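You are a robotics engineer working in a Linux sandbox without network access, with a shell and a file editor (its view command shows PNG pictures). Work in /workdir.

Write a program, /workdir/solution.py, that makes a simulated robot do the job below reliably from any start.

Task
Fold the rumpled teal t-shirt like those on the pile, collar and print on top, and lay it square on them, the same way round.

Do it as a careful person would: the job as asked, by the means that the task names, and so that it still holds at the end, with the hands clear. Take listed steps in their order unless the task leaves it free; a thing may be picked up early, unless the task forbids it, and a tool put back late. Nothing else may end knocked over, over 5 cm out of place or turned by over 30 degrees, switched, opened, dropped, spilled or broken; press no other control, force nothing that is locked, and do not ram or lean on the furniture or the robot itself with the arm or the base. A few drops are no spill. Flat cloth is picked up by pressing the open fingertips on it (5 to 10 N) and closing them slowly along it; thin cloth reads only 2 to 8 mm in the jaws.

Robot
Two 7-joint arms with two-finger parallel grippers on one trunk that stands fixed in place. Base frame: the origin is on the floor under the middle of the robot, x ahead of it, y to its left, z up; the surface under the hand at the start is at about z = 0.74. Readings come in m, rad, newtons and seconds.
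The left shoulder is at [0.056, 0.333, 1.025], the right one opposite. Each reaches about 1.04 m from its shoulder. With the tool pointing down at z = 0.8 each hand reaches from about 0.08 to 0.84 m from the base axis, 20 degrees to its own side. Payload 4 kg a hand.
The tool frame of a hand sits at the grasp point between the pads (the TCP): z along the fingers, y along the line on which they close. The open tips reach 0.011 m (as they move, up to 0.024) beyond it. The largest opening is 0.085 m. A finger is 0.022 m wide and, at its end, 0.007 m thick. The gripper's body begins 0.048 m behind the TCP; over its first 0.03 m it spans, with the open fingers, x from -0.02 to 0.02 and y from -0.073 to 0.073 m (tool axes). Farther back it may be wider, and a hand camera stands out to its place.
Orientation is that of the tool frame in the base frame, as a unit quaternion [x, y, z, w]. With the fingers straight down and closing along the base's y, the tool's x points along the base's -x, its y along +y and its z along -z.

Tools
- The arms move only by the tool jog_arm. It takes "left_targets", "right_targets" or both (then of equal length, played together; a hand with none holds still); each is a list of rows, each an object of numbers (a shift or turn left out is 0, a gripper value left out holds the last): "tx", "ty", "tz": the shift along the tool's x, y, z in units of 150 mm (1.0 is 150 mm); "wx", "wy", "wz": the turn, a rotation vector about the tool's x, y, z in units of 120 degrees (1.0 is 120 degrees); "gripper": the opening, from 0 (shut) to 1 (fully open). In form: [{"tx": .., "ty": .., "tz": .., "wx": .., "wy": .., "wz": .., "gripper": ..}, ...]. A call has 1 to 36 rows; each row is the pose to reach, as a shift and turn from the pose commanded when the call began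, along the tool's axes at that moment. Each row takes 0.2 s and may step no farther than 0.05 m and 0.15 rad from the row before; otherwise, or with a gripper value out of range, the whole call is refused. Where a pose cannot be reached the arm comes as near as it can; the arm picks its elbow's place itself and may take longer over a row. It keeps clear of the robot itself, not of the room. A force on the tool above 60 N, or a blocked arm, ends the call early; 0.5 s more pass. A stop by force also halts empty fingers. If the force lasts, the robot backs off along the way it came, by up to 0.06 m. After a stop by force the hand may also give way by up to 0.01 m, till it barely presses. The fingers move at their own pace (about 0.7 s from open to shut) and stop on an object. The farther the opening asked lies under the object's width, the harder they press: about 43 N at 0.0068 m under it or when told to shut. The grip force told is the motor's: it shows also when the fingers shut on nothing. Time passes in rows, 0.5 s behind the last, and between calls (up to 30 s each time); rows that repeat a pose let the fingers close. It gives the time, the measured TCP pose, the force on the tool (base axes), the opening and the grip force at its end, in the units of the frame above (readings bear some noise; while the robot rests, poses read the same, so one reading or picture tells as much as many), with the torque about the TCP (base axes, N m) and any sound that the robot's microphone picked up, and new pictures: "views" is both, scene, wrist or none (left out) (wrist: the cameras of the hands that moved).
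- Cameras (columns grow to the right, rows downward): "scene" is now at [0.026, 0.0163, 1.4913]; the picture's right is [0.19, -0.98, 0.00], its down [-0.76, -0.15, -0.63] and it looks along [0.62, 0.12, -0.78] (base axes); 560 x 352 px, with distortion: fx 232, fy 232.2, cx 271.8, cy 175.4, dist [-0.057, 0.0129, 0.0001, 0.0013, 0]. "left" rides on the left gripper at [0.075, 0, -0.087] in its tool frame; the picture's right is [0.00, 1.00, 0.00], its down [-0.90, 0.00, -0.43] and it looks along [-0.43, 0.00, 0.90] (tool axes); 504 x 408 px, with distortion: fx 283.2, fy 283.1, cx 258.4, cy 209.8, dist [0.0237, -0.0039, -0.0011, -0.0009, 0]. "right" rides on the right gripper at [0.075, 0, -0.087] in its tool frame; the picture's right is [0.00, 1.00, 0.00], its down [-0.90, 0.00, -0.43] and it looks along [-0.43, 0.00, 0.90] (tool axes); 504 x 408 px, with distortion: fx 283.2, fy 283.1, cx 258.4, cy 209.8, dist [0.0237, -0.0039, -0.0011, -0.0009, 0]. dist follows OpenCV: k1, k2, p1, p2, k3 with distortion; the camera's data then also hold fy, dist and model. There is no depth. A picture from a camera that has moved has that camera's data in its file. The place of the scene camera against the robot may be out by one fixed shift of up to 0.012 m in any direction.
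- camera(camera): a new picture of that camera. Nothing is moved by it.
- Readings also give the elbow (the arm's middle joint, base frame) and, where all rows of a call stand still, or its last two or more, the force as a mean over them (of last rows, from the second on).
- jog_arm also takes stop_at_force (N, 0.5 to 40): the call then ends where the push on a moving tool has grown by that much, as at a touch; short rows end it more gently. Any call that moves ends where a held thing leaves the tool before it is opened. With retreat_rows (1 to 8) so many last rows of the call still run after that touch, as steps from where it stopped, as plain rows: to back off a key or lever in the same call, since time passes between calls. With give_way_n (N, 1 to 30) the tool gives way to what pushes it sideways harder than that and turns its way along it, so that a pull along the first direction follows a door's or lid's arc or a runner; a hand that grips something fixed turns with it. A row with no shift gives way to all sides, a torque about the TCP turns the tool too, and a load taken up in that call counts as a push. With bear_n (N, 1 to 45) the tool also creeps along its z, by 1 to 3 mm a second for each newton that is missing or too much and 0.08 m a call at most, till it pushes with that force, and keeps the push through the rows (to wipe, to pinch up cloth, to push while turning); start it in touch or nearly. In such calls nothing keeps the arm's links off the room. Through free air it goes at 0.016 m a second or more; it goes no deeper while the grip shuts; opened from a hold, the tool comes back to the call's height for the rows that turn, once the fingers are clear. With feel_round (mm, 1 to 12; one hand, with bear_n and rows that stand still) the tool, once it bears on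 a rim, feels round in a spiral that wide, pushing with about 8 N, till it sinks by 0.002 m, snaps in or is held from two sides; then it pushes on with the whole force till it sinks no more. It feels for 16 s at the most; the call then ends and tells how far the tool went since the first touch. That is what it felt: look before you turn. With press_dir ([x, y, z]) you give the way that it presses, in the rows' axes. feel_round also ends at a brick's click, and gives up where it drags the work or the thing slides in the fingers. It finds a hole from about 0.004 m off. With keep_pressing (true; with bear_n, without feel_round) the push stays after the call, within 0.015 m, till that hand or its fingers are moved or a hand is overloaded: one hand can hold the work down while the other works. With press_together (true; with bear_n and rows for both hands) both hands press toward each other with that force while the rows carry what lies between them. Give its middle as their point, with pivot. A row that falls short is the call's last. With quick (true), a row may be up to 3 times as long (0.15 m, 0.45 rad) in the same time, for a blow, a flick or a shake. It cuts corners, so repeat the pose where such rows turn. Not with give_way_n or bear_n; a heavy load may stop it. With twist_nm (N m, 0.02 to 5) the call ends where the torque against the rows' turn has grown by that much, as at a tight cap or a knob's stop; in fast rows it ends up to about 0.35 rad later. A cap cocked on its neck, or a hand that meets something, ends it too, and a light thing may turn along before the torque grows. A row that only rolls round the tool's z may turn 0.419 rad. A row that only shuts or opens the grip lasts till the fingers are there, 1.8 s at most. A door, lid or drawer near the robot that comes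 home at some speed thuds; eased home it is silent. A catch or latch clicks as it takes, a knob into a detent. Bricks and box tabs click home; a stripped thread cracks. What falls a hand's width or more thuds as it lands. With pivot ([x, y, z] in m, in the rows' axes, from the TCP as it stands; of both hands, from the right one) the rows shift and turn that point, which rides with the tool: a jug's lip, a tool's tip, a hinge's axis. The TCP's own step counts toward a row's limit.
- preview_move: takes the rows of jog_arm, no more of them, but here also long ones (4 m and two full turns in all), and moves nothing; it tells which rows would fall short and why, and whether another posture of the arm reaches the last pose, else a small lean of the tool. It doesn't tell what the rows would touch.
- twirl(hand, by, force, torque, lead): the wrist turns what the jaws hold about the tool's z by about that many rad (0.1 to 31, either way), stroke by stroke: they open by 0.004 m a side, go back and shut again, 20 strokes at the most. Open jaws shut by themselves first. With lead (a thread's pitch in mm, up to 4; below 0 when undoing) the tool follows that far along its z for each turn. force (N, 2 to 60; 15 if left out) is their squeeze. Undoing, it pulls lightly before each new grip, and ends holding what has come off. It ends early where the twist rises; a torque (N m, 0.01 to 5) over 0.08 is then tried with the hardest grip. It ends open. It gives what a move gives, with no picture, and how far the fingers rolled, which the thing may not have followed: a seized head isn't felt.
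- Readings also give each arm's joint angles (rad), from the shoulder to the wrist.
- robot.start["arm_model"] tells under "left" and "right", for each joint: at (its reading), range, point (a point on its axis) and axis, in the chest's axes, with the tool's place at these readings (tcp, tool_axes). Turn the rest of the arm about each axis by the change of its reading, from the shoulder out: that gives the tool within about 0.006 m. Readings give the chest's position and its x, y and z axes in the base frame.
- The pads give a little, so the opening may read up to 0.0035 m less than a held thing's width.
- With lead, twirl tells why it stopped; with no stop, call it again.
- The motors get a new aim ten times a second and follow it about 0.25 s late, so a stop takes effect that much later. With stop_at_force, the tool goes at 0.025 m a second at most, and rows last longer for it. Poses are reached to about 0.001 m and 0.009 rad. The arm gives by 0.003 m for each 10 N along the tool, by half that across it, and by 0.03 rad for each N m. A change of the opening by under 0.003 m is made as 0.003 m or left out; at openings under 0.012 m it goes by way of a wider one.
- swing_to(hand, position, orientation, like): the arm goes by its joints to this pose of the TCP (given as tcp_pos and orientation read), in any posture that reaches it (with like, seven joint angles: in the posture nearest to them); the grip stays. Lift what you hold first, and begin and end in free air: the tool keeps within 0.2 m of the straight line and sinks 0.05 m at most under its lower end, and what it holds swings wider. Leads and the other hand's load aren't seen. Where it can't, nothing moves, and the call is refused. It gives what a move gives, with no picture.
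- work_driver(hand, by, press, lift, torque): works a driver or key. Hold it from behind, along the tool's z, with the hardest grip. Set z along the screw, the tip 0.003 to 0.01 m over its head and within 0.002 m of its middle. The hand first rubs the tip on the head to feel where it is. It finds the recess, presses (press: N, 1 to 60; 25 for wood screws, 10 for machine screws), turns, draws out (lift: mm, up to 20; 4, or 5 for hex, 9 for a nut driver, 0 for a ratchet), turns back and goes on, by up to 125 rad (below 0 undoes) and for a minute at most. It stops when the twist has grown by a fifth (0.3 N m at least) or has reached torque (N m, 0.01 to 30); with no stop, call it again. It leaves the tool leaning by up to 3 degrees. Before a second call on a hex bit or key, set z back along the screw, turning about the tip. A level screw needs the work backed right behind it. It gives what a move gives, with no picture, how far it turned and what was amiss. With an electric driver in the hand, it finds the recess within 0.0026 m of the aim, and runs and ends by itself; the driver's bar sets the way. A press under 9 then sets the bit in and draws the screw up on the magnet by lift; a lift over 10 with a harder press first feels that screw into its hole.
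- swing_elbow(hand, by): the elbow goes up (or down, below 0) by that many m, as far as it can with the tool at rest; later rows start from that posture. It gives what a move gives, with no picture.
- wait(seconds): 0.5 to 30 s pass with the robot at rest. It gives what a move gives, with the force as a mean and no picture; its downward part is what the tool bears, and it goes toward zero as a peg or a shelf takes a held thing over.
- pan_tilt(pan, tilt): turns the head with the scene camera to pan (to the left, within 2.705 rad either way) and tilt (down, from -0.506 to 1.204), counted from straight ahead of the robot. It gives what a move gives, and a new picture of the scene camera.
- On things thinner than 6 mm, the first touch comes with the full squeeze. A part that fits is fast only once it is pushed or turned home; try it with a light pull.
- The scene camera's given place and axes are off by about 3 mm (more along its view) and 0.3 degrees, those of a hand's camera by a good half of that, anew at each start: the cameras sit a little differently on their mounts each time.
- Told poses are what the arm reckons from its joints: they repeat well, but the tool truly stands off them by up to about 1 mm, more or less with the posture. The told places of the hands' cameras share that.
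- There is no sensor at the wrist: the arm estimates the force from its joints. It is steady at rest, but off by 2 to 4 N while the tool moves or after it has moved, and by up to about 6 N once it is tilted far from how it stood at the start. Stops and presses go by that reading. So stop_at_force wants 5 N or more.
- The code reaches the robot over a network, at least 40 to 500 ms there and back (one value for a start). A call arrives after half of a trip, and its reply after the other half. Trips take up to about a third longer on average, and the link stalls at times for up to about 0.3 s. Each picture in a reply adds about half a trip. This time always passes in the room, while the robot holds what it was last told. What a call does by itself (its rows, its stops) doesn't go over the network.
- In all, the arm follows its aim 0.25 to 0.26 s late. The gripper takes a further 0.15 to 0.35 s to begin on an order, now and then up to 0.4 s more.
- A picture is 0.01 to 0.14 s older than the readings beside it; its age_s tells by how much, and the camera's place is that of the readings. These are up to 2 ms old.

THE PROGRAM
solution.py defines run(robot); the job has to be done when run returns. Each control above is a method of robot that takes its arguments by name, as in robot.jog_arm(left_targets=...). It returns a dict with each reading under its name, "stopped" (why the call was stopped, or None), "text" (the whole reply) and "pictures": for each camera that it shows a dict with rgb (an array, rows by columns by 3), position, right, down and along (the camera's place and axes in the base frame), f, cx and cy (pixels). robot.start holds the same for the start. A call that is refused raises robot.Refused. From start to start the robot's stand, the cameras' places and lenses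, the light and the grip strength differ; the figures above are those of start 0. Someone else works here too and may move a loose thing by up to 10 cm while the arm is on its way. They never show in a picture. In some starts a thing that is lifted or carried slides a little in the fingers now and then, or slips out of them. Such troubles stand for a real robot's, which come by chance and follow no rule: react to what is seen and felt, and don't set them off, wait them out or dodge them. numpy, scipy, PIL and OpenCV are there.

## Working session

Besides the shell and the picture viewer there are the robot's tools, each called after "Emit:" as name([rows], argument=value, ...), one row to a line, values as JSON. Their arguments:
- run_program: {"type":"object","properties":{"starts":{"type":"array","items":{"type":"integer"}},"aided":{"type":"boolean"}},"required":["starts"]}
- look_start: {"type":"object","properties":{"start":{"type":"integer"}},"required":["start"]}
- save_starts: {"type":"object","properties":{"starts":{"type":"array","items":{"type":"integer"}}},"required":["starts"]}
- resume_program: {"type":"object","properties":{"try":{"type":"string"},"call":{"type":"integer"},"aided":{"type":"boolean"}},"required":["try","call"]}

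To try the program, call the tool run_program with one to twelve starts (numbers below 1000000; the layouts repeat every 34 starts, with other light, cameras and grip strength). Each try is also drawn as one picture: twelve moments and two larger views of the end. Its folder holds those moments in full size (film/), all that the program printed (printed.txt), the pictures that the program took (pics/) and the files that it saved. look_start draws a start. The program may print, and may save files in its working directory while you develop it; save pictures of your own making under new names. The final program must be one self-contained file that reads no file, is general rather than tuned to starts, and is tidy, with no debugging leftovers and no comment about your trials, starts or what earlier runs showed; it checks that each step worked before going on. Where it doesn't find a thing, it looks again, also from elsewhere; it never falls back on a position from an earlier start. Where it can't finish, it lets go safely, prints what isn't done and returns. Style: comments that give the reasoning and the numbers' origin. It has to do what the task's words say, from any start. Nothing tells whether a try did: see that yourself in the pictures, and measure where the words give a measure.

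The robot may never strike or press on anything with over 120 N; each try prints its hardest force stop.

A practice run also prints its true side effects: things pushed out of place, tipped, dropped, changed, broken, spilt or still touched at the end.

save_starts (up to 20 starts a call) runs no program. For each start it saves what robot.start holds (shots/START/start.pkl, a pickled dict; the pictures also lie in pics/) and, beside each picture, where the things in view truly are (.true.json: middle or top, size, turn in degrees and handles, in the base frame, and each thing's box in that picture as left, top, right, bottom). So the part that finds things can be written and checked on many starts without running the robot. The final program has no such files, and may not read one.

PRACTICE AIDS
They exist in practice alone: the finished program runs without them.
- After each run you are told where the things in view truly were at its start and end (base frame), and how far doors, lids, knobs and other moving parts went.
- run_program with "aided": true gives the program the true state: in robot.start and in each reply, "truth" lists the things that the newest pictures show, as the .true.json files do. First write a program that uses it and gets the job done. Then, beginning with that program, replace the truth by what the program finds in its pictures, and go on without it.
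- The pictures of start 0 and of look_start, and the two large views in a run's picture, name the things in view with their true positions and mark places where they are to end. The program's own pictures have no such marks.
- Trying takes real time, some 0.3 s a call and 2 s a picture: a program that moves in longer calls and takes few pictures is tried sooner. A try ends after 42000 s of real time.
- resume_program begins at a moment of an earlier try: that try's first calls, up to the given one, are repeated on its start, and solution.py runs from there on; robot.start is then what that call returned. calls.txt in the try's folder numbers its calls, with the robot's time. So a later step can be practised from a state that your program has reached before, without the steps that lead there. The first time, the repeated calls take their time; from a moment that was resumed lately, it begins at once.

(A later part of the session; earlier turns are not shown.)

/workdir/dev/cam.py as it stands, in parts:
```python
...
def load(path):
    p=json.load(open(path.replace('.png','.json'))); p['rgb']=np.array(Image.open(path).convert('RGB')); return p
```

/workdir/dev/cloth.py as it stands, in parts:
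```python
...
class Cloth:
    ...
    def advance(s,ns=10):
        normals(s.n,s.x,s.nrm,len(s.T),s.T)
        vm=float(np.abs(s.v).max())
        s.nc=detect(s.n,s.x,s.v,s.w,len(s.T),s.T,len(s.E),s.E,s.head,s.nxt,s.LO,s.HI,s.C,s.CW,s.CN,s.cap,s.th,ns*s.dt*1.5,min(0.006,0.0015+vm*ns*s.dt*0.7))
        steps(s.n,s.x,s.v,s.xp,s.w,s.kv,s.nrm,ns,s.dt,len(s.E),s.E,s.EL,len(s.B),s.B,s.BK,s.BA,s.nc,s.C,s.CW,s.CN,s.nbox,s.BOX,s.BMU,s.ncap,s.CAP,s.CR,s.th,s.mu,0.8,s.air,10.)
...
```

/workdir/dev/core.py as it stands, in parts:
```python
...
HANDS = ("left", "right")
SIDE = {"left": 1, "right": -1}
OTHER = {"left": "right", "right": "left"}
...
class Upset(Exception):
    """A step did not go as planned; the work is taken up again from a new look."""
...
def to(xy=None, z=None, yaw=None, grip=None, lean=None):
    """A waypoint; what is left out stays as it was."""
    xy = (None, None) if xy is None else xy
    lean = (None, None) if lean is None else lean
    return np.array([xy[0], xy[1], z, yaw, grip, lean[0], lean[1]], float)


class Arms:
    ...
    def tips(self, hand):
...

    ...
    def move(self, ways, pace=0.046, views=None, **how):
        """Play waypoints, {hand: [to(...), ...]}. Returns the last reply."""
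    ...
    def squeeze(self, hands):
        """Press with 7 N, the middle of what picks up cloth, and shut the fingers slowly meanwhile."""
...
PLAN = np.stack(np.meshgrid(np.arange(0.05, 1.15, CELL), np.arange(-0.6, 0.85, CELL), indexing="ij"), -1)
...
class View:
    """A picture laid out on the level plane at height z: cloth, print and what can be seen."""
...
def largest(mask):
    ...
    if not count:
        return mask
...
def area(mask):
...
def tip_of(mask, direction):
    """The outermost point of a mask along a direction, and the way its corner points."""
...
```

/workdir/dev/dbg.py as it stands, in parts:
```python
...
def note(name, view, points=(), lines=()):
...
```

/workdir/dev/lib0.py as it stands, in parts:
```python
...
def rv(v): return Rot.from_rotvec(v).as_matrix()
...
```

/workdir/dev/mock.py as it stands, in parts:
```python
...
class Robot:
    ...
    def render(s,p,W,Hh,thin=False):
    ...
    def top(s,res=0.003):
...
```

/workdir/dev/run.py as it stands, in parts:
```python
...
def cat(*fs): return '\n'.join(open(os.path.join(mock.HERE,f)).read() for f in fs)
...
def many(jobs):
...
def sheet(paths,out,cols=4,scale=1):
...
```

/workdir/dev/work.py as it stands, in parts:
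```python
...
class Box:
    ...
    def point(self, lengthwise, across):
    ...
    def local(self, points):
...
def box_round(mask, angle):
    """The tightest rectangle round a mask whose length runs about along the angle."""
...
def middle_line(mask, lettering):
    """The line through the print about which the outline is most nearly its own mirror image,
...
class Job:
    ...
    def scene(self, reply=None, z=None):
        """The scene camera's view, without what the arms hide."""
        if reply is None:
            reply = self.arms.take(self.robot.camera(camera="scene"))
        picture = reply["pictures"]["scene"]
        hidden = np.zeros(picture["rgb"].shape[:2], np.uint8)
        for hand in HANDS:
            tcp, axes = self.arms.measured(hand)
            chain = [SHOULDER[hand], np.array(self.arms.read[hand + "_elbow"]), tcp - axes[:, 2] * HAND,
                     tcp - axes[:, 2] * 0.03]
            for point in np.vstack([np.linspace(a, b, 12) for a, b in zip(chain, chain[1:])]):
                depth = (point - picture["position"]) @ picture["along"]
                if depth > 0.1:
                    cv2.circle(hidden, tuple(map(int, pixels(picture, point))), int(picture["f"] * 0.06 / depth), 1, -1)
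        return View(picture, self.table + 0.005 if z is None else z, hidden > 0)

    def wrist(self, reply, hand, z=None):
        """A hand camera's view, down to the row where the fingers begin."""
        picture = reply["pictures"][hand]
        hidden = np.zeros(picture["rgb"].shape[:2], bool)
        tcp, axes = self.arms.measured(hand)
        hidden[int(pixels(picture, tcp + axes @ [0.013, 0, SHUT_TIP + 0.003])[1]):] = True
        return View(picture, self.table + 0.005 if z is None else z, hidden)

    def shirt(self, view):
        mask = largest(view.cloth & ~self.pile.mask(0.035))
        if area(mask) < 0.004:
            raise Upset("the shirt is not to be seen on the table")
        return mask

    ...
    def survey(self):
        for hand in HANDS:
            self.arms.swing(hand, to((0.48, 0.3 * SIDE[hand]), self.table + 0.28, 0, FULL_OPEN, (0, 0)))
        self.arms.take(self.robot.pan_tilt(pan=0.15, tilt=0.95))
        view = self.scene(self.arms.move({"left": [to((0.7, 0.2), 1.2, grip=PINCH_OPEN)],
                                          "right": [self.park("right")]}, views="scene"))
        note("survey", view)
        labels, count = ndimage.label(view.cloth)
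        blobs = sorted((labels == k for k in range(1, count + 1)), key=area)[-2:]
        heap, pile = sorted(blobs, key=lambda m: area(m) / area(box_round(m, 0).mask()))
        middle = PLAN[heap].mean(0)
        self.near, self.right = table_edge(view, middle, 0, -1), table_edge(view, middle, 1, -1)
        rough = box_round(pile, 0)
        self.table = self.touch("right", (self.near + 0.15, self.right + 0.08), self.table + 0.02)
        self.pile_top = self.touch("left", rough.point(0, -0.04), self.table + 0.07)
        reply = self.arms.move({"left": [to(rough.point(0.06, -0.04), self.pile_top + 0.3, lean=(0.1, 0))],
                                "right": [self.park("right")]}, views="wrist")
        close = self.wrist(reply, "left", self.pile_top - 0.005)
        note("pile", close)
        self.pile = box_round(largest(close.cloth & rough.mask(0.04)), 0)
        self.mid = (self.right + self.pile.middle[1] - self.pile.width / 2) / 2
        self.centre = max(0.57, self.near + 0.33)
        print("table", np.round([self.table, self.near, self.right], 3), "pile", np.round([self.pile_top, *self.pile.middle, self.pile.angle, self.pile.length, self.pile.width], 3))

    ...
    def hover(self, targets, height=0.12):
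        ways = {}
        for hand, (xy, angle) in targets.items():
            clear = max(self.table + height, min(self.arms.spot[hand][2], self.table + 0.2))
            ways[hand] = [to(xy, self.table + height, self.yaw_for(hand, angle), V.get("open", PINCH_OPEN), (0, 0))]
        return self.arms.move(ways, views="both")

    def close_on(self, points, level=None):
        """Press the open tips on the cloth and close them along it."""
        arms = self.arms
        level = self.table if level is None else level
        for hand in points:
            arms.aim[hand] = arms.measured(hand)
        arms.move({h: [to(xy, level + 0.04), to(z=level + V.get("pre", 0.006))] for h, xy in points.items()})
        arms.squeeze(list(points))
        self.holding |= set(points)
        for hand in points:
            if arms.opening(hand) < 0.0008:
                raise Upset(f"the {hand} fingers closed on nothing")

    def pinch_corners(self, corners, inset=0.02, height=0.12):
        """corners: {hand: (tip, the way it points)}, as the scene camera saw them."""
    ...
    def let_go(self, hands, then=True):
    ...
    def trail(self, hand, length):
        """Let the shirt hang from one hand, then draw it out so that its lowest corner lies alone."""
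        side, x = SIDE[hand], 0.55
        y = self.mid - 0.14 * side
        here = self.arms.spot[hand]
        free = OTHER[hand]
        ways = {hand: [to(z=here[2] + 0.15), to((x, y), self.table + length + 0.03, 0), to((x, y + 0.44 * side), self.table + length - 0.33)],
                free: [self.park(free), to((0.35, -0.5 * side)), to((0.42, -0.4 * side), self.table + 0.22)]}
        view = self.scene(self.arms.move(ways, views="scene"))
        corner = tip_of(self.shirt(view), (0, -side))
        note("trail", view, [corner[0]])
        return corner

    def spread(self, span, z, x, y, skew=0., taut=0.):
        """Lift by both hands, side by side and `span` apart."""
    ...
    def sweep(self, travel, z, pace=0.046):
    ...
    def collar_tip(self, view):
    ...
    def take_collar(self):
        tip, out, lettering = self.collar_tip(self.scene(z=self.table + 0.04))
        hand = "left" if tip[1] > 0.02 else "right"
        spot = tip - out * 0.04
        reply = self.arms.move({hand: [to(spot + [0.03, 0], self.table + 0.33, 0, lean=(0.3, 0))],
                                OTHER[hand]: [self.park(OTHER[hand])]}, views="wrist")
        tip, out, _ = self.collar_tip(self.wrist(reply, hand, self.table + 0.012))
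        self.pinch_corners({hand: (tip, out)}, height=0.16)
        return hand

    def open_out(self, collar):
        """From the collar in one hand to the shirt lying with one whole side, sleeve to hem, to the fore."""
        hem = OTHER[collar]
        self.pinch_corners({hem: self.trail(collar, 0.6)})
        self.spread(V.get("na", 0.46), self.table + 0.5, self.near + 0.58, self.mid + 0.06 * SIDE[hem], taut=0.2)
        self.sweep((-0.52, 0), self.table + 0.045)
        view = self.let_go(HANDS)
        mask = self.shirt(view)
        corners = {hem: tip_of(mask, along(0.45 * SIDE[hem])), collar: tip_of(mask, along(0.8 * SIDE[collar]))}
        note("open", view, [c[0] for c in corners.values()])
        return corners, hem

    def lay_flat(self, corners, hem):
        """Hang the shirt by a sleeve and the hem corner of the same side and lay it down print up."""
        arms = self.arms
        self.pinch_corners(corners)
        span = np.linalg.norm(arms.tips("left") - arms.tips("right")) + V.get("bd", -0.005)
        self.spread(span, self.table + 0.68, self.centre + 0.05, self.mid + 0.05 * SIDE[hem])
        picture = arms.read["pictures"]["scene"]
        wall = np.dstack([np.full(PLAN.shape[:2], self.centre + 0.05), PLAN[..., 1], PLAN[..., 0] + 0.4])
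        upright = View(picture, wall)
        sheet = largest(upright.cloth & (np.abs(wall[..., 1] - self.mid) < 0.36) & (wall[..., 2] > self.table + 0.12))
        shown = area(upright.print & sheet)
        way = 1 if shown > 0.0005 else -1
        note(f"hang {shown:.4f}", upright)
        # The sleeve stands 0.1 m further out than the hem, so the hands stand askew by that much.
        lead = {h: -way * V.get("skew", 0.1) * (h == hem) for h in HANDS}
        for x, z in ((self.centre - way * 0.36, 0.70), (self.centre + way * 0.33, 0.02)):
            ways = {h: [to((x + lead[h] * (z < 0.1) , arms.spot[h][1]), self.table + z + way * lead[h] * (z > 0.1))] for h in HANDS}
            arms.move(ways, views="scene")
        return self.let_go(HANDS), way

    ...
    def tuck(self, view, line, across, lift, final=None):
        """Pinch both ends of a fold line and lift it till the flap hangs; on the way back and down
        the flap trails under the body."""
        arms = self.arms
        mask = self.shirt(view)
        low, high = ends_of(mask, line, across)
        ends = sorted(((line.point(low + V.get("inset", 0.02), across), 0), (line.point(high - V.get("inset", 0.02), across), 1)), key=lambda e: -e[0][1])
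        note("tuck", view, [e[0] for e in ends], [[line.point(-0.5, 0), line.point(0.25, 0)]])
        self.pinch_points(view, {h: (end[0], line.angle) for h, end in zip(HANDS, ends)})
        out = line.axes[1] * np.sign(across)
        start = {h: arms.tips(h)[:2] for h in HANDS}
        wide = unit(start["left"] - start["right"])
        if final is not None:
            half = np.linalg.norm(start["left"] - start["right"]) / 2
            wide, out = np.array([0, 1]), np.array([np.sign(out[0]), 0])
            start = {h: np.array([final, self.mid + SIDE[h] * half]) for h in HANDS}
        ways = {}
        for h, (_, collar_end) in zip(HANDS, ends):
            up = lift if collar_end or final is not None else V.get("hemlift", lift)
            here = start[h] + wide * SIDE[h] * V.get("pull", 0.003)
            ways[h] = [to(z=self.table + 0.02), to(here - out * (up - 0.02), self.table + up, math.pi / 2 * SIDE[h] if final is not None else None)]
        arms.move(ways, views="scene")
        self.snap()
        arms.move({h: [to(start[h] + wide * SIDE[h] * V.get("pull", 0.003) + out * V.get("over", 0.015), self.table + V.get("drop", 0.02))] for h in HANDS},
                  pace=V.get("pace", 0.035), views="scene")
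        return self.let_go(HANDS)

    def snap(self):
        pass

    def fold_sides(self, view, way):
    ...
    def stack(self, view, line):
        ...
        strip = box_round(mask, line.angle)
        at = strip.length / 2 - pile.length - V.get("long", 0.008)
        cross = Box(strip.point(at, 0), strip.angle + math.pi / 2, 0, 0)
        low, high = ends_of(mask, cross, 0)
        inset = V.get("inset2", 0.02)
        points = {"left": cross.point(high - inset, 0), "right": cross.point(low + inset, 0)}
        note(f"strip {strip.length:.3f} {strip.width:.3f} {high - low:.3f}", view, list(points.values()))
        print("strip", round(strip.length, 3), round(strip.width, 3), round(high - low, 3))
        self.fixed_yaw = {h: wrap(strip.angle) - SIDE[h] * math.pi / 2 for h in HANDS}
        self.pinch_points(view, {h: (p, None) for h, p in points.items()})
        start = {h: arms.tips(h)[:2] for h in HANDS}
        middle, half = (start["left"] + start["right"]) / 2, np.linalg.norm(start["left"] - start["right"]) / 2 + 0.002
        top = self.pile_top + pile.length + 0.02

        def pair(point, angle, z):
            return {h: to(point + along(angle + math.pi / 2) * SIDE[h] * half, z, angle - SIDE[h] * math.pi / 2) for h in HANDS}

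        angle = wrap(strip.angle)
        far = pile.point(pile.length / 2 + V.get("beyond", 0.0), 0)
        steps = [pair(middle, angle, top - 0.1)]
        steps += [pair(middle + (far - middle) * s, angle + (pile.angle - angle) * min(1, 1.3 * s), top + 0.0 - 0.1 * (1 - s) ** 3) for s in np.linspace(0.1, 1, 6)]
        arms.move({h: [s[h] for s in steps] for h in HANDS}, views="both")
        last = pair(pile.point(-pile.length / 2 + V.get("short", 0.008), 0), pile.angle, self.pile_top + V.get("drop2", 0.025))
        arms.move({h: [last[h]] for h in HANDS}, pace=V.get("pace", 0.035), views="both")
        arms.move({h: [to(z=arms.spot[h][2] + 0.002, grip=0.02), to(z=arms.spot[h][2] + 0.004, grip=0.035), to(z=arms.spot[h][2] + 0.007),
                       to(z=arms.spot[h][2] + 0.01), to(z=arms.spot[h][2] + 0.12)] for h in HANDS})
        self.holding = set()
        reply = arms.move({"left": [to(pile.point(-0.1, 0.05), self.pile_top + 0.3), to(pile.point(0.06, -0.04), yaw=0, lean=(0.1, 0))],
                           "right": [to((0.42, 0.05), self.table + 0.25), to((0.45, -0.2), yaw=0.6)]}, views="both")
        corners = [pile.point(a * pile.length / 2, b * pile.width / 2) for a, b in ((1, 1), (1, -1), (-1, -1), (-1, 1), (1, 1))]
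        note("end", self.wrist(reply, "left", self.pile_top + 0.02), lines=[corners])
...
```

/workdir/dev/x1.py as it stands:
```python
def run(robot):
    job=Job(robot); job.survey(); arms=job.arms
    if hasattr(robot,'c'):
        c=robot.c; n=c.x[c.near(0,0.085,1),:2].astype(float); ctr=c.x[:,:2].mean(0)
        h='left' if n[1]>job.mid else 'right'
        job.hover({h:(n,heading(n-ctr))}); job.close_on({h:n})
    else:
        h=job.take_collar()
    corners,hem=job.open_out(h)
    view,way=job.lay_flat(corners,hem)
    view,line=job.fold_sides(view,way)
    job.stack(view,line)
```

View /workdir/dev/t.png

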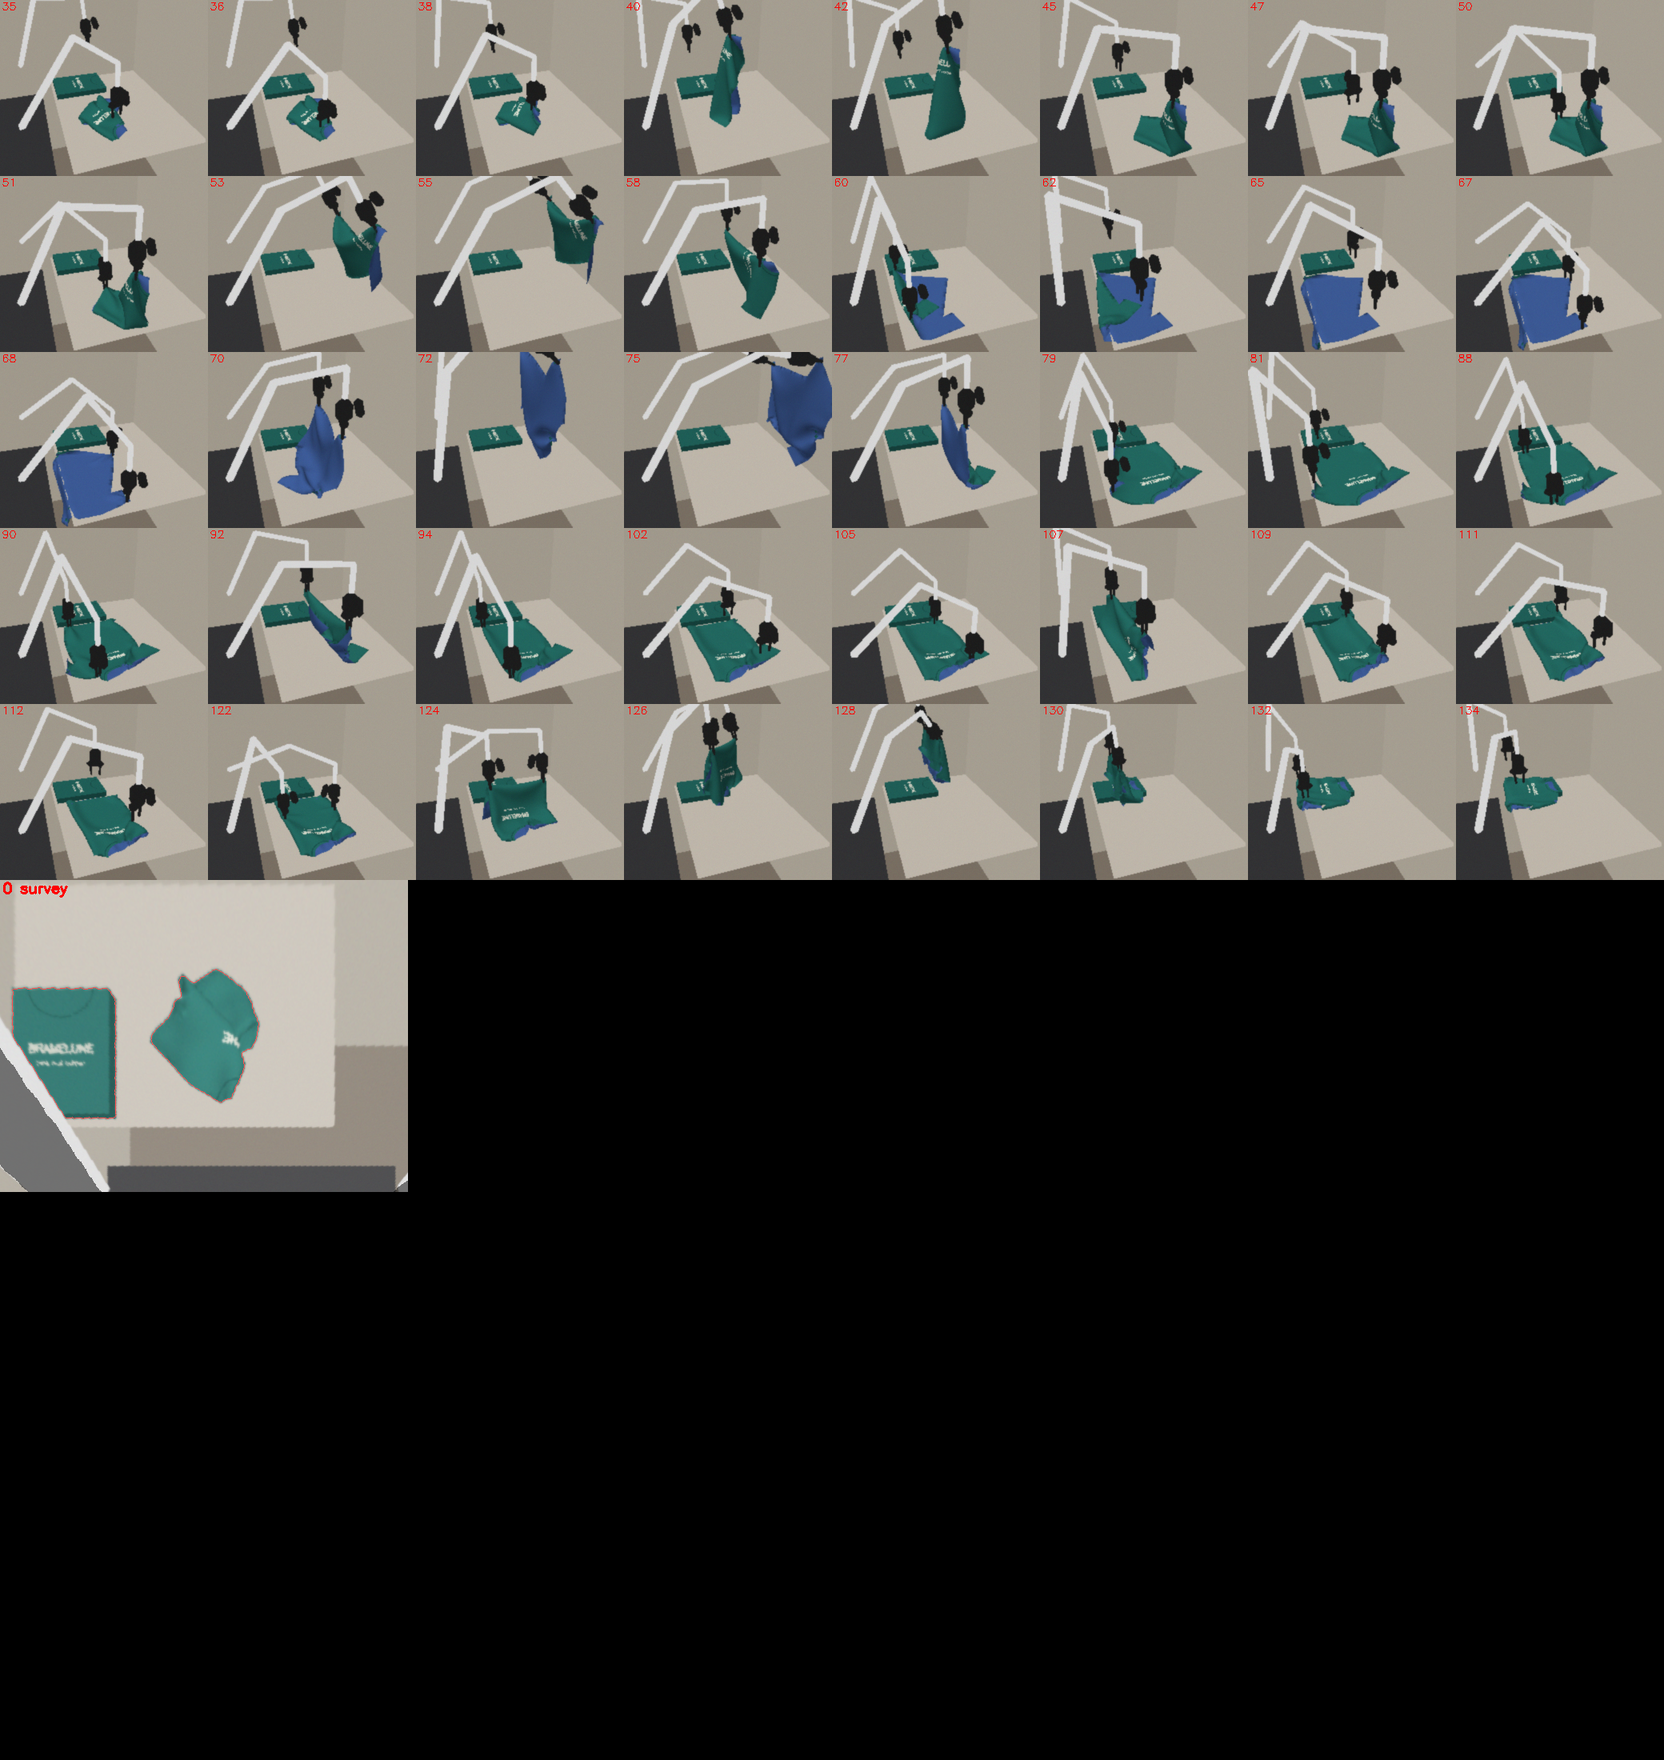

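```bash
cd /workdir/dev; python3 - <<'E'
s=open('work.py').read()
s=s.replace("key=lambda m: area(m) / area(box_round(m, 0).mask()))","key=lambda m: area(m & view.seen) / area(box_round(m, 0).mask() & view.seen))")
s=s.replace('''        return View(picture, self.table + 0.005 if z is None else z, hidden > 0)
''','''        return self.view(picture, z, hidden > 0)

    def view(self, picture, z, hidden):
        view = View(picture, self.table + 0.005 if z is None else z, hidden)
        if self.pile is not None and (z is None or z < self.pile_top - 0.008):
            view.cloth &= ~self.pile.mask(0.018)
            view.seen &= ~self.pile.mask(0.018)
        return view
''')
s=s.replace("        return View(picture, self.table + 0.005 if z is None else z, hidden)\n","        return self.view(picture, z, hidden)\n")
s=s.replace("largest(view.cloth & ~self.pile.mask(0.035))","largest(view.cloth & ~self.pile.mask(0.02))")
s=s.replace("self.collar_tip(self.scene(z=self.table + 0.04))","self.collar_tip(self.scene(z=self.table + 0.025))")
s=s.replace("self.mid + 0.06 * SIDE[hem], taut=0.2)","self.mid + 0.1 * SIDE[hem], taut=0.2)")
s=s.replace("self.sweep((-0.52, 0), self.table + 0.045)","self.sweep((-0.51, 0), self.table + 0.06)")
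s=s.replace("self.spread(span, self.table + 0.68, self.centre + 0.05, self.mid + 0.05 * SIDE[hem])","self.spread(span, self.table + 0.54, self.centre + 0.05, self.mid + 0.055 * SIDE[hem])")
s=s.replace("        way = 1 if shown > 0.0005 else -1\n","        way = 1 if shown > 0.0004 else -1\n        way *= -1 if V.get('over_fold') else 1\n")
s=s.replace('''        self.fixed_yaw =''','''        if high - low > pile.width + 0.045:
            raise Upset("strip too wide")
        self.fixed_yaw =''')
s=s.replace('''        far = pile.point(pile.length / 2 + V.get("beyond", 0.0), 0)
''','''        aside = min(0, pile.width / 2 - 0.012 - half)
        far = pile.point(pile.length / 2 + V.get("beyond", 0.0), aside)
''').replace('V.get("short", 0.008), 0)','V.get("short", 0.008), aside)')
s=s.replace('''    def snap(self):
        pass
''','''    def over_fold(self, view, way):
        arms = self.arms
        mask = self.shirt(view)
        points = PLAN[mask]
        middle = points.mean(0)
        wide = lambda s: np.ptp(points[(points[:, 1] - middle[1]) * s > 0.1, 0])
        side = 1 if wide(1) > wide(-1) else -1
        line, even = middle_line(mask, middle + [0, 0.05 * side])
        print("even", even)
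        half = self.pile.width / 2
        for sign in (np.sign(line.axes[1][0]) * way, -np.sign(line.axes[1][0]) * way):
            mask = self.shirt(view)
            out = line.axes[1] * sign
            hand = "left" if side > 0 else "right"
            corners = {hand: tip_of(mask, out + 0.35 * line.axes[0]), OTHER[hand]: tip_of(mask, out - line.axes[0])}
            note("over", view, [c[0] for c in corners.values()])
            self.pinch_corners(corners)
            ways = {}
            for h in HANDS:
                p = arms.tips(h)[:2]
                r = line.local(p)[1] * sign - half
                ways[h] = [to(p - out * r * (1 - math.cos(a)) * 0.97, self.table + 0.015 + 0.7 * r * math.sin(a)) for a in np.linspace(0, math.pi, 7)[1:]]
            arms.move(ways, pace=0.04, views="both")
            view = self.let_go(HANDS)
        note("strip", view)
''').replace("        self.snap()\n","")
s=s.replace('''        arms.squeeze(list(points))
''','''        try:
            arms.squeeze(list(points))
        except self.robot.Refused as e:
            print("REFUSED", e)
            V["sink"] = 0.0075
            arms.squeeze(list(points))
''')
s=s.replace('''        arms.move(ways, views="scene")
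        arms.move({h: [to(start[h] + wide''','''        arms.move(ways, views="both")
        arms.move({h: [to(start[h] + wide''')
open('work.py','w').write(s)
s=open('x1.py').read()
s=s.replace("    view,line=job.fold_sides","    if V.get('over_fold'): return job.over_fold(view,way)\n    view,line=job.fold_sides")
open('x1.py','w').write(s)
E
cat > j.py <<'E'
from run import *
import glob
J=((1,0,{'over_fold':1}),(3,1,{'full':1}),(4,2,{'hemlift':0.13}),(0,3,{'sink':0.0075}))
many([((cat('core.py','dbg.py','work.py','x1.py'),s,h),dict(V=V,bend=0.016)) for s,h,V in J])
P=[]
for s,h,V in J:
    print(open(f'/tmp/m/{s}_{h}/printed.txt').read()); f=[a for a in sorted(glob.glob(f'/tmp/m/{s}_{h}/n*.png')) if a.split('_')[-1][:-4] in('open','over','tuck','strip','end')]; P+=(f+['']*5)[:5]+[f'/tmp/m/{s}_{h}/top.png']
sheet(P,'/workdir/dev/t.png',6,0.55)
E
time python3 j.py | cut -c1-160 | uniq -w 18
```

```text
table [ 0.74   0.248 -0.368] pile [0.779 0.451 0.466 0.    0.377 0.288]
span 0.54
span 0.453
  !!MOCK 75.0 short right 0.019 at [ 0.25 -0.2   1.41] q [ 0.75 -0.98 -0.03  2.53 -0.33 -0.54 -0.22]
  !!MOCK 75.2 short right 0.050 at [ 0.26 -0.2   1.41] q [ 1.29 -0.9  -0.1   2.53 -0.84 -0.99  0.4 ]
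  !!MOCK 75.4 short right 0.081 at [ 0.26 -0.2   1.4 ] q [ 1.22 -0.83 -0.07  2.53 -0.67 -1.05  0.24]
  !!MOCK 75.6 short right 0.104 at [ 0.26 -0.2   1.4 ] q [-0.4  -0.55 -0.94  2.53 -0.46 -1.54 -0.93]
  !!MOCK 75.8 short right 0.103 at [ 0.25 -0.2   1.4 ] q [-0.59 -0.14 -1.38  2.53 -0.39 -2.01 -0.63]
Traceback (most recent call last):
  File "/workdir/dev/run.py", line 10, in play
    try: g['run'](r)
         ~~~~~~~~^^^
  File "sol", line 774, in run
  File "/workdir/dev/mock.py", line 175, in jog_arm
    if np.linalg.norm(p-P[h][-1][0])>0.05*k or np.linalg.norm(w)>(0.15*k if np.linalg.norm(w[:2])>1e-3 or quick else 0.419) or not 0<=r.get('gripper',0)<=1: rai
                                                                                                                                                             ^^^
mock.Refused: row 1 steps farther than a row can
END clock 79 active 40 real 65

table [ 0.74   0.248 -0.318] pile [0.779 0.45  0.514 0.    0.375 0.293]
span 0.52
span 0.458
  !!MOCK 74.4 short left 0.019 at [0.26 0.21 1.41] q [ 0.89 -0.96 -0.05  2.53 -0.6  -0.62  0.11]
  !!MOCK 74.6 short left 0.050 at [0.26 0.21 1.4 ] q [ 1.62 -0.87 -0.12  2.53 -1.   -1.27  0.68]
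  !!MOCK 74.6 wall left link 0
  !!MOCK 74.8 short left 0.081 at [0.26 0.21 1.4 ] q [ 1.66 -0.83 -0.06  2.53 -0.86 -1.34  0.63]
  !!MOCK 75.0 short left 0.105 at [0.26 0.21 1.4 ] q [-0.37 -0.61 -0.85  2.53 -0.43 -1.43 -0.92]
  !!MOCK 75.2 short left 0.104 at [0.26 0.21 1.4 ] q [-0.54 -0.25 -1.28  2.53 -0.46 -1.92 -0.69]
Traceback (most recent call last):
  File "/workdir/dev/run.py", line 10, in play
    try: g['run'](r)
         ~~~~~~~~^^^
  File "sol", line 774, in run
  File "/workdir/dev/mock.py", line 175, in jog_arm
    if np.linalg.norm(p-P[h][-1][0])>0.05*k or np.linalg.norm(w)>(0.15*k if np.linalg.norm(w[:2])>1e-3 or quick else 0.419) or not 0<=r.get('gripper',0)<=1: rai
                                                                                                                                                             ^^^
mock.Refused: row 1 steps farther than a row can
END clock 79 active 39 real 61

table [ 0.74   0.2   -0.368] pile [0.779 0.4   0.465 0.    0.38  0.29 ]
span 0.54
span 0.392
even 0.95 angle 90 area 0.217
edge bow [-0.007, -0.003, -0.003, 0.0, 0.001, 0.002, 0.003, 0.003, 0.004, 0.005, 0.005, 0.004, 0.004, 0.002, -0.002, -0.006, -0.01, -0.017, 0.001, 0.014]
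strip 0.538 0.375 0.315
END clock 139 active 78 real 129

Traceback (most recent call last):
  File "/workdir/dev/run.py", line 10, in play
    try: g['run'](r)
         ~~~~~~~~^^^
  File "sol", line 766, in run
sol.Upset: felt no surface where one should be
END clock 25 active 0 real 1

real	3m15.404s
user	4m22.716s
sys	0m0.711s
```

View /workdir/dev/t.png

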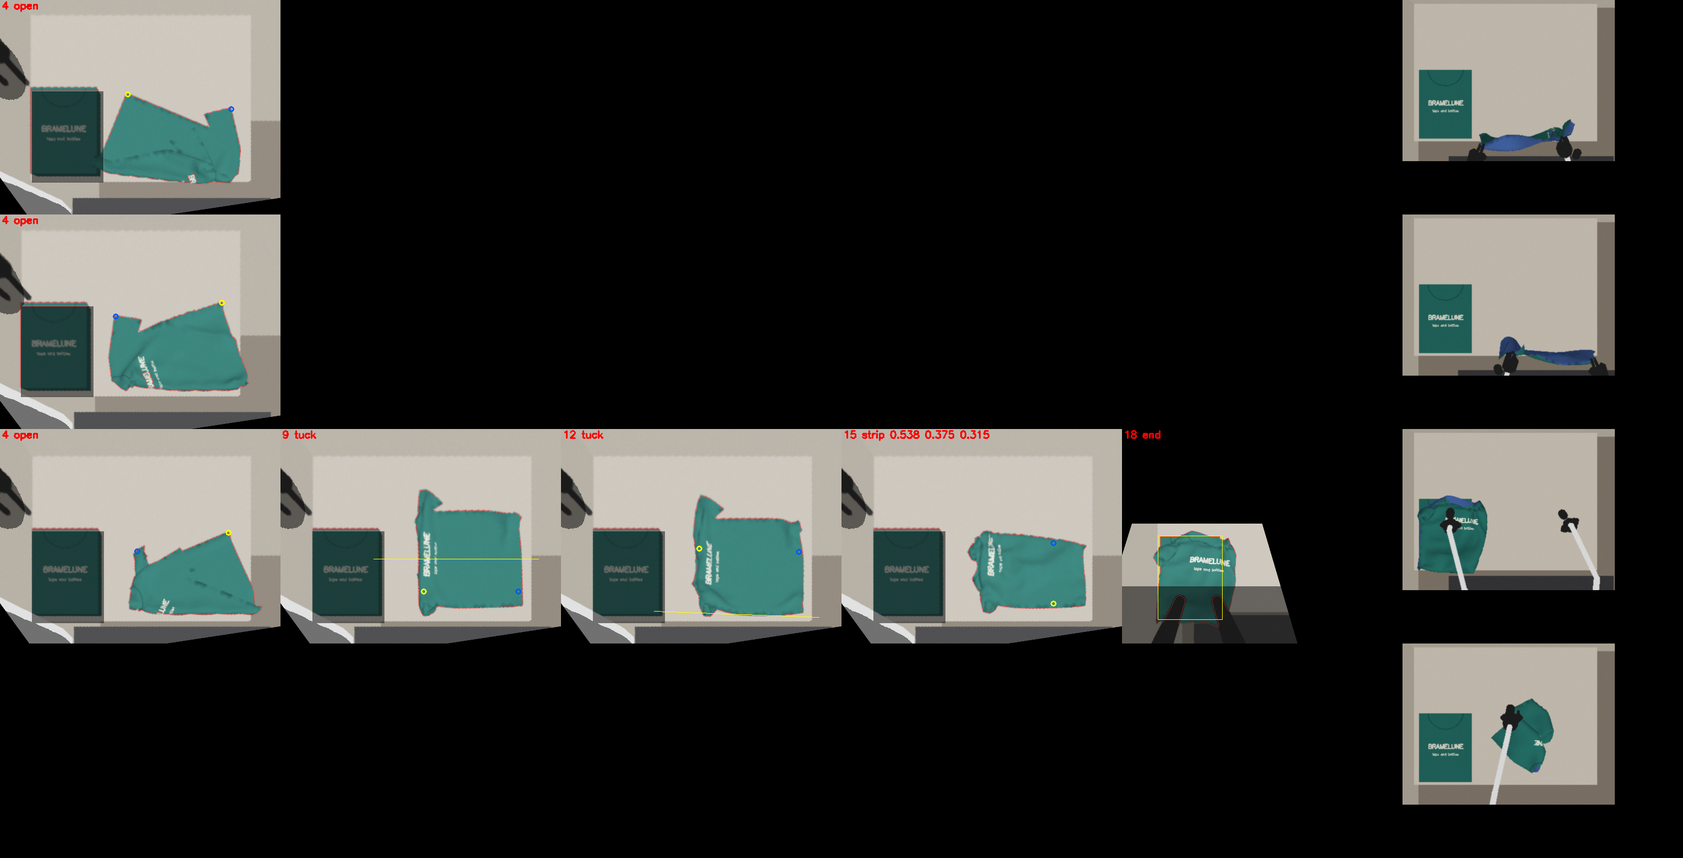

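```bash
cd /workdir/dev; cat > cal.py <<'E'
import numpy as np, math, mock, cam
from PIL import Image
from multiprocessing import Pool
p=cam.load('../runs/005_start1/pics/007_scene.png')
def one(a):
    bend,seam=a
    r=mock.Robot(1,None,bend=bend,seam=seam); c=r.c; c.x[:,:3]+=[0.45,0,0.745]
    g=np.where((np.abs(c.U[:,0])<0.03)&(np.abs(c.U[:,1]-0.10)<0.016))[0]; c.w[g]=0
    for i in range(int(7/0.008)):
        t=i*0.008; ctr=c.x[g,:3].mean(0); v=np.zeros((len(g),3))
        if t<1: v[:,1]=-c.U[g,0]*0.9; v[:,2]=0.03-np.abs(c.U[g,0])*0.7
        elif t<4.5: v[:]=(np.array([0.625,-0.04,1.56])-ctr)/max(4.5-t,0.008)
        c.kv[g,:3]=v; c.advance()
    out=[]
    for ang in(0,1.57):
        x=c.x.copy(); R=mock.rv([0,0,ang]); c.x[:,:3]=(c.x[:,:3]-[0.625,-0.04,0])@R.T+[0.625,-0.04,0]
        q={k:np.array(v) if isinstance(v,list) else v for k,v in p.items()}; out.append(r.render(q,560,352)[:260,220:390]); c.x[:]=x
    print(a,c.x[c.corner,:3].round(2).tolist())
    return np.hstack(out)
if __name__=='__main__':
    ims=Pool(2).map(one,[(0.011,0.15),(0.016,0.15),(0.022,0.15),(0.028,0.15)])
    real=[cam.load(f'../runs/{a}.png')['rgb'][:260,220:390] for a in('005_start1/pics/007_scene',)]
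    Image.fromarray(np.hstack(real+ims)).save('t.png')
E
python3 cal.py; grep -A0 TRUTH ../runs/005_start1/printed.txt | tail -2 | cut -c1-420;  grep TRUTH ../runs/005_start3/printed.txt | tail -2 | cut -c150-420; grep TRUTH ../runs/005_start4/printed.txt | tail -2 | cut -c150-420; grep -h "\] up" ../runs/005_start[34]/printed.txt | cut -c1-200
```

```text
--
   TRUTH {'name': 'teal t-shirt', 'centre': [0.491, -0.27, 0.816], 'corners': [[0.445, -0.006, 0.748], [0.462, -0.42, 0.87], [0.537, -0.395, 0.806], [0.546, 0.024, 0.764]], 'top_z': 1.007, 'own_corners': [[0.528, 0.04, 0.754], [0.476, -0.026, 0.742], [0.52, -0.286, 0.746], [0.524, -0.311, 0.741]], 'lies_open': 0.18, 'neck': [0.482, -0.404, 0.94]}
 [0.578, 0.047, 1.377]], 'top_z': 1.762, 'own_corners': [[0.634, -0.043, 1.751], [0.672, -0.103, 1.327], [0.618, -0.038, 1.066], [0.68, -0.06, 1.68]], 'lies_open': 0.07, 'neck': [0.659, -0.006, 1.343]}
], [0.608, -0.001, 0.747]], 'top_z': 0.988, 'own_corners': [[0.51, -0.415, 0.978], [0.564, -0.253, 0.741], [0.569, -0.014, 0.741], [0.529, -0.437, 0.892]], 'lies_open': 0.19, 'neck': [0.569, -0.211, 0.763]}
0.675, 0.071, 1.437]], 'top_z': 1.748, 'own_corners': [[0.557, 0.011, 1.431], [0.564, -0.067, 1.653], [0.625, -0.041, 1.714], [0.595, -0.04, 1.046]], 'lies_open': 0.08, 'neck': [0.675, -0.133, 1.345]}
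[0.436, 0.125, 0.75]], 'top_z': 0.991, 'own_corners': [[0.475, -0.4, 0.69], [0.532, -0.394, 0.837], [0.591, 0.017, 0.741], [0.59, -0.093, 0.741]], 'lies_open': 0.29, 'neck': [0.51, 0.125, 0.75]}
[16.7 | 520] up L[0.3257, 0.3833, 1.1034] F[-0.3, 2.1, 0.1] o0.0853 R[0.6072, -0.0367, 1.7397] F[-2.1, 2.6, -0.1] o0.0023 
[28.4 | 1223] up L[0.3417, 0.3639, 1.1144] F[-0.8, 0.0, 1.5] o0.0853 R[0.6024, -0.0443, 1.738] F[0.8, 1.4, -1.6] o0.0036 multiprocessing.pool.RemoteTraceback: 
"""
Traceback (most recent call last):
  File "/workdir/dev/cal.py", line 7, in one
    r=mock.Robot(1,None,bend=bend,seam=seam); c=r.c; c.x[:,:3]+=[0.45,0,0.745]
  File "/workdir/dev/mock.py", line 33, in __init__
    s.rng=np.random.default_rng(start*100+heap); d=pickle.load(open(f'{HERE}/../shots/{start%34}/start.pkl','rb'))
                                ~~~~~~~~~^~~~~
TypeError: unsupported operand type(s) for +: 'int' and 'NoneType'
"""

The above exception was the direct cause of the following exception:

Traceback (most recent call last):
  File "/workdir/dev/cal.py", line 21, in <module>
    ims=Pool(2).map(one,[(0.011,0.15),(0.016,0.15),(0.022,0.15),(0.028,0.15)])
TypeError: unsupported operand type(s) for +: 'int' and 'NoneType'
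```

View /workdir/dev/t.png

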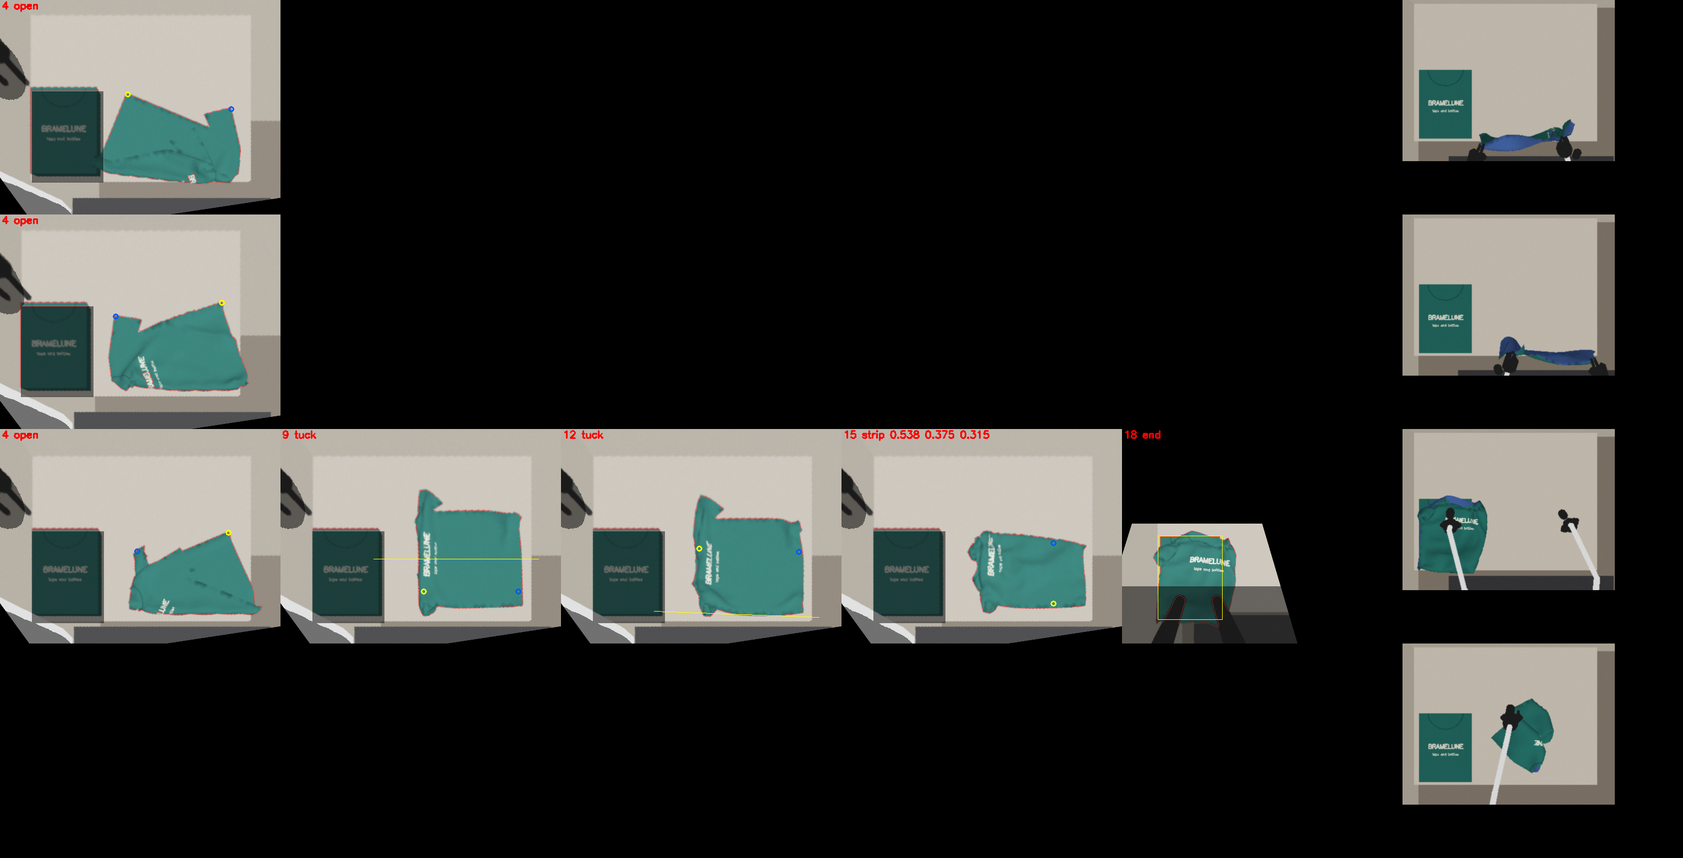

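```bash
cd /workdir/dev; sed -i 's/start\*100+heap/start*100+(heap or 0)/' mock.py; python3 cal.py
```

```text
(0.016, 0.15) [[0.6299999952316284, -0.10999999940395355, 1.0800000429153442], [0.699999988079071, 0.0, 1.0299999713897705], [0.6600000262260437, 0.019999999552965164, 1.2999999523162842], [0.5899999737739563, -0.05999999865889549, 1.2400000095367432]]
(0.022, 0.15) [[0.6399999856948853, -0.07999999821186066, 1.059999942779541], [0.6600000262260437, 0.009999999776482582, 1.0399999618530273], [0.6299999952316284, -0.029999999329447746, 1.2400000095367432], [0.5600000023841858, -0.05999999865889549, 1.2400000095367432]]
(0.011, 0.15) [[0.6600000262260437, -0.07000000029802322, 1.0399999618530273], [0.6800000071525574, 0.019999999552965164, 1.1299999952316284], [0.6200000047683716, -0.029999999329447746, 1.2799999713897705], [0.6200000047683716, -0.03999999910593033, 1.2699999809265137]]
(0.028, 0.15) [[0.699999988079071, -0.05000000074505806, 1.0800000429153442], [0.6299999952316284, 0.019999999552965164, 1.0299999713897705], [0.6499999761581421, -0.029999999329447746, 1.2400000095367432], [0.5600000023841858, -0.07999999821186066, 1.2400000095367432]]
```

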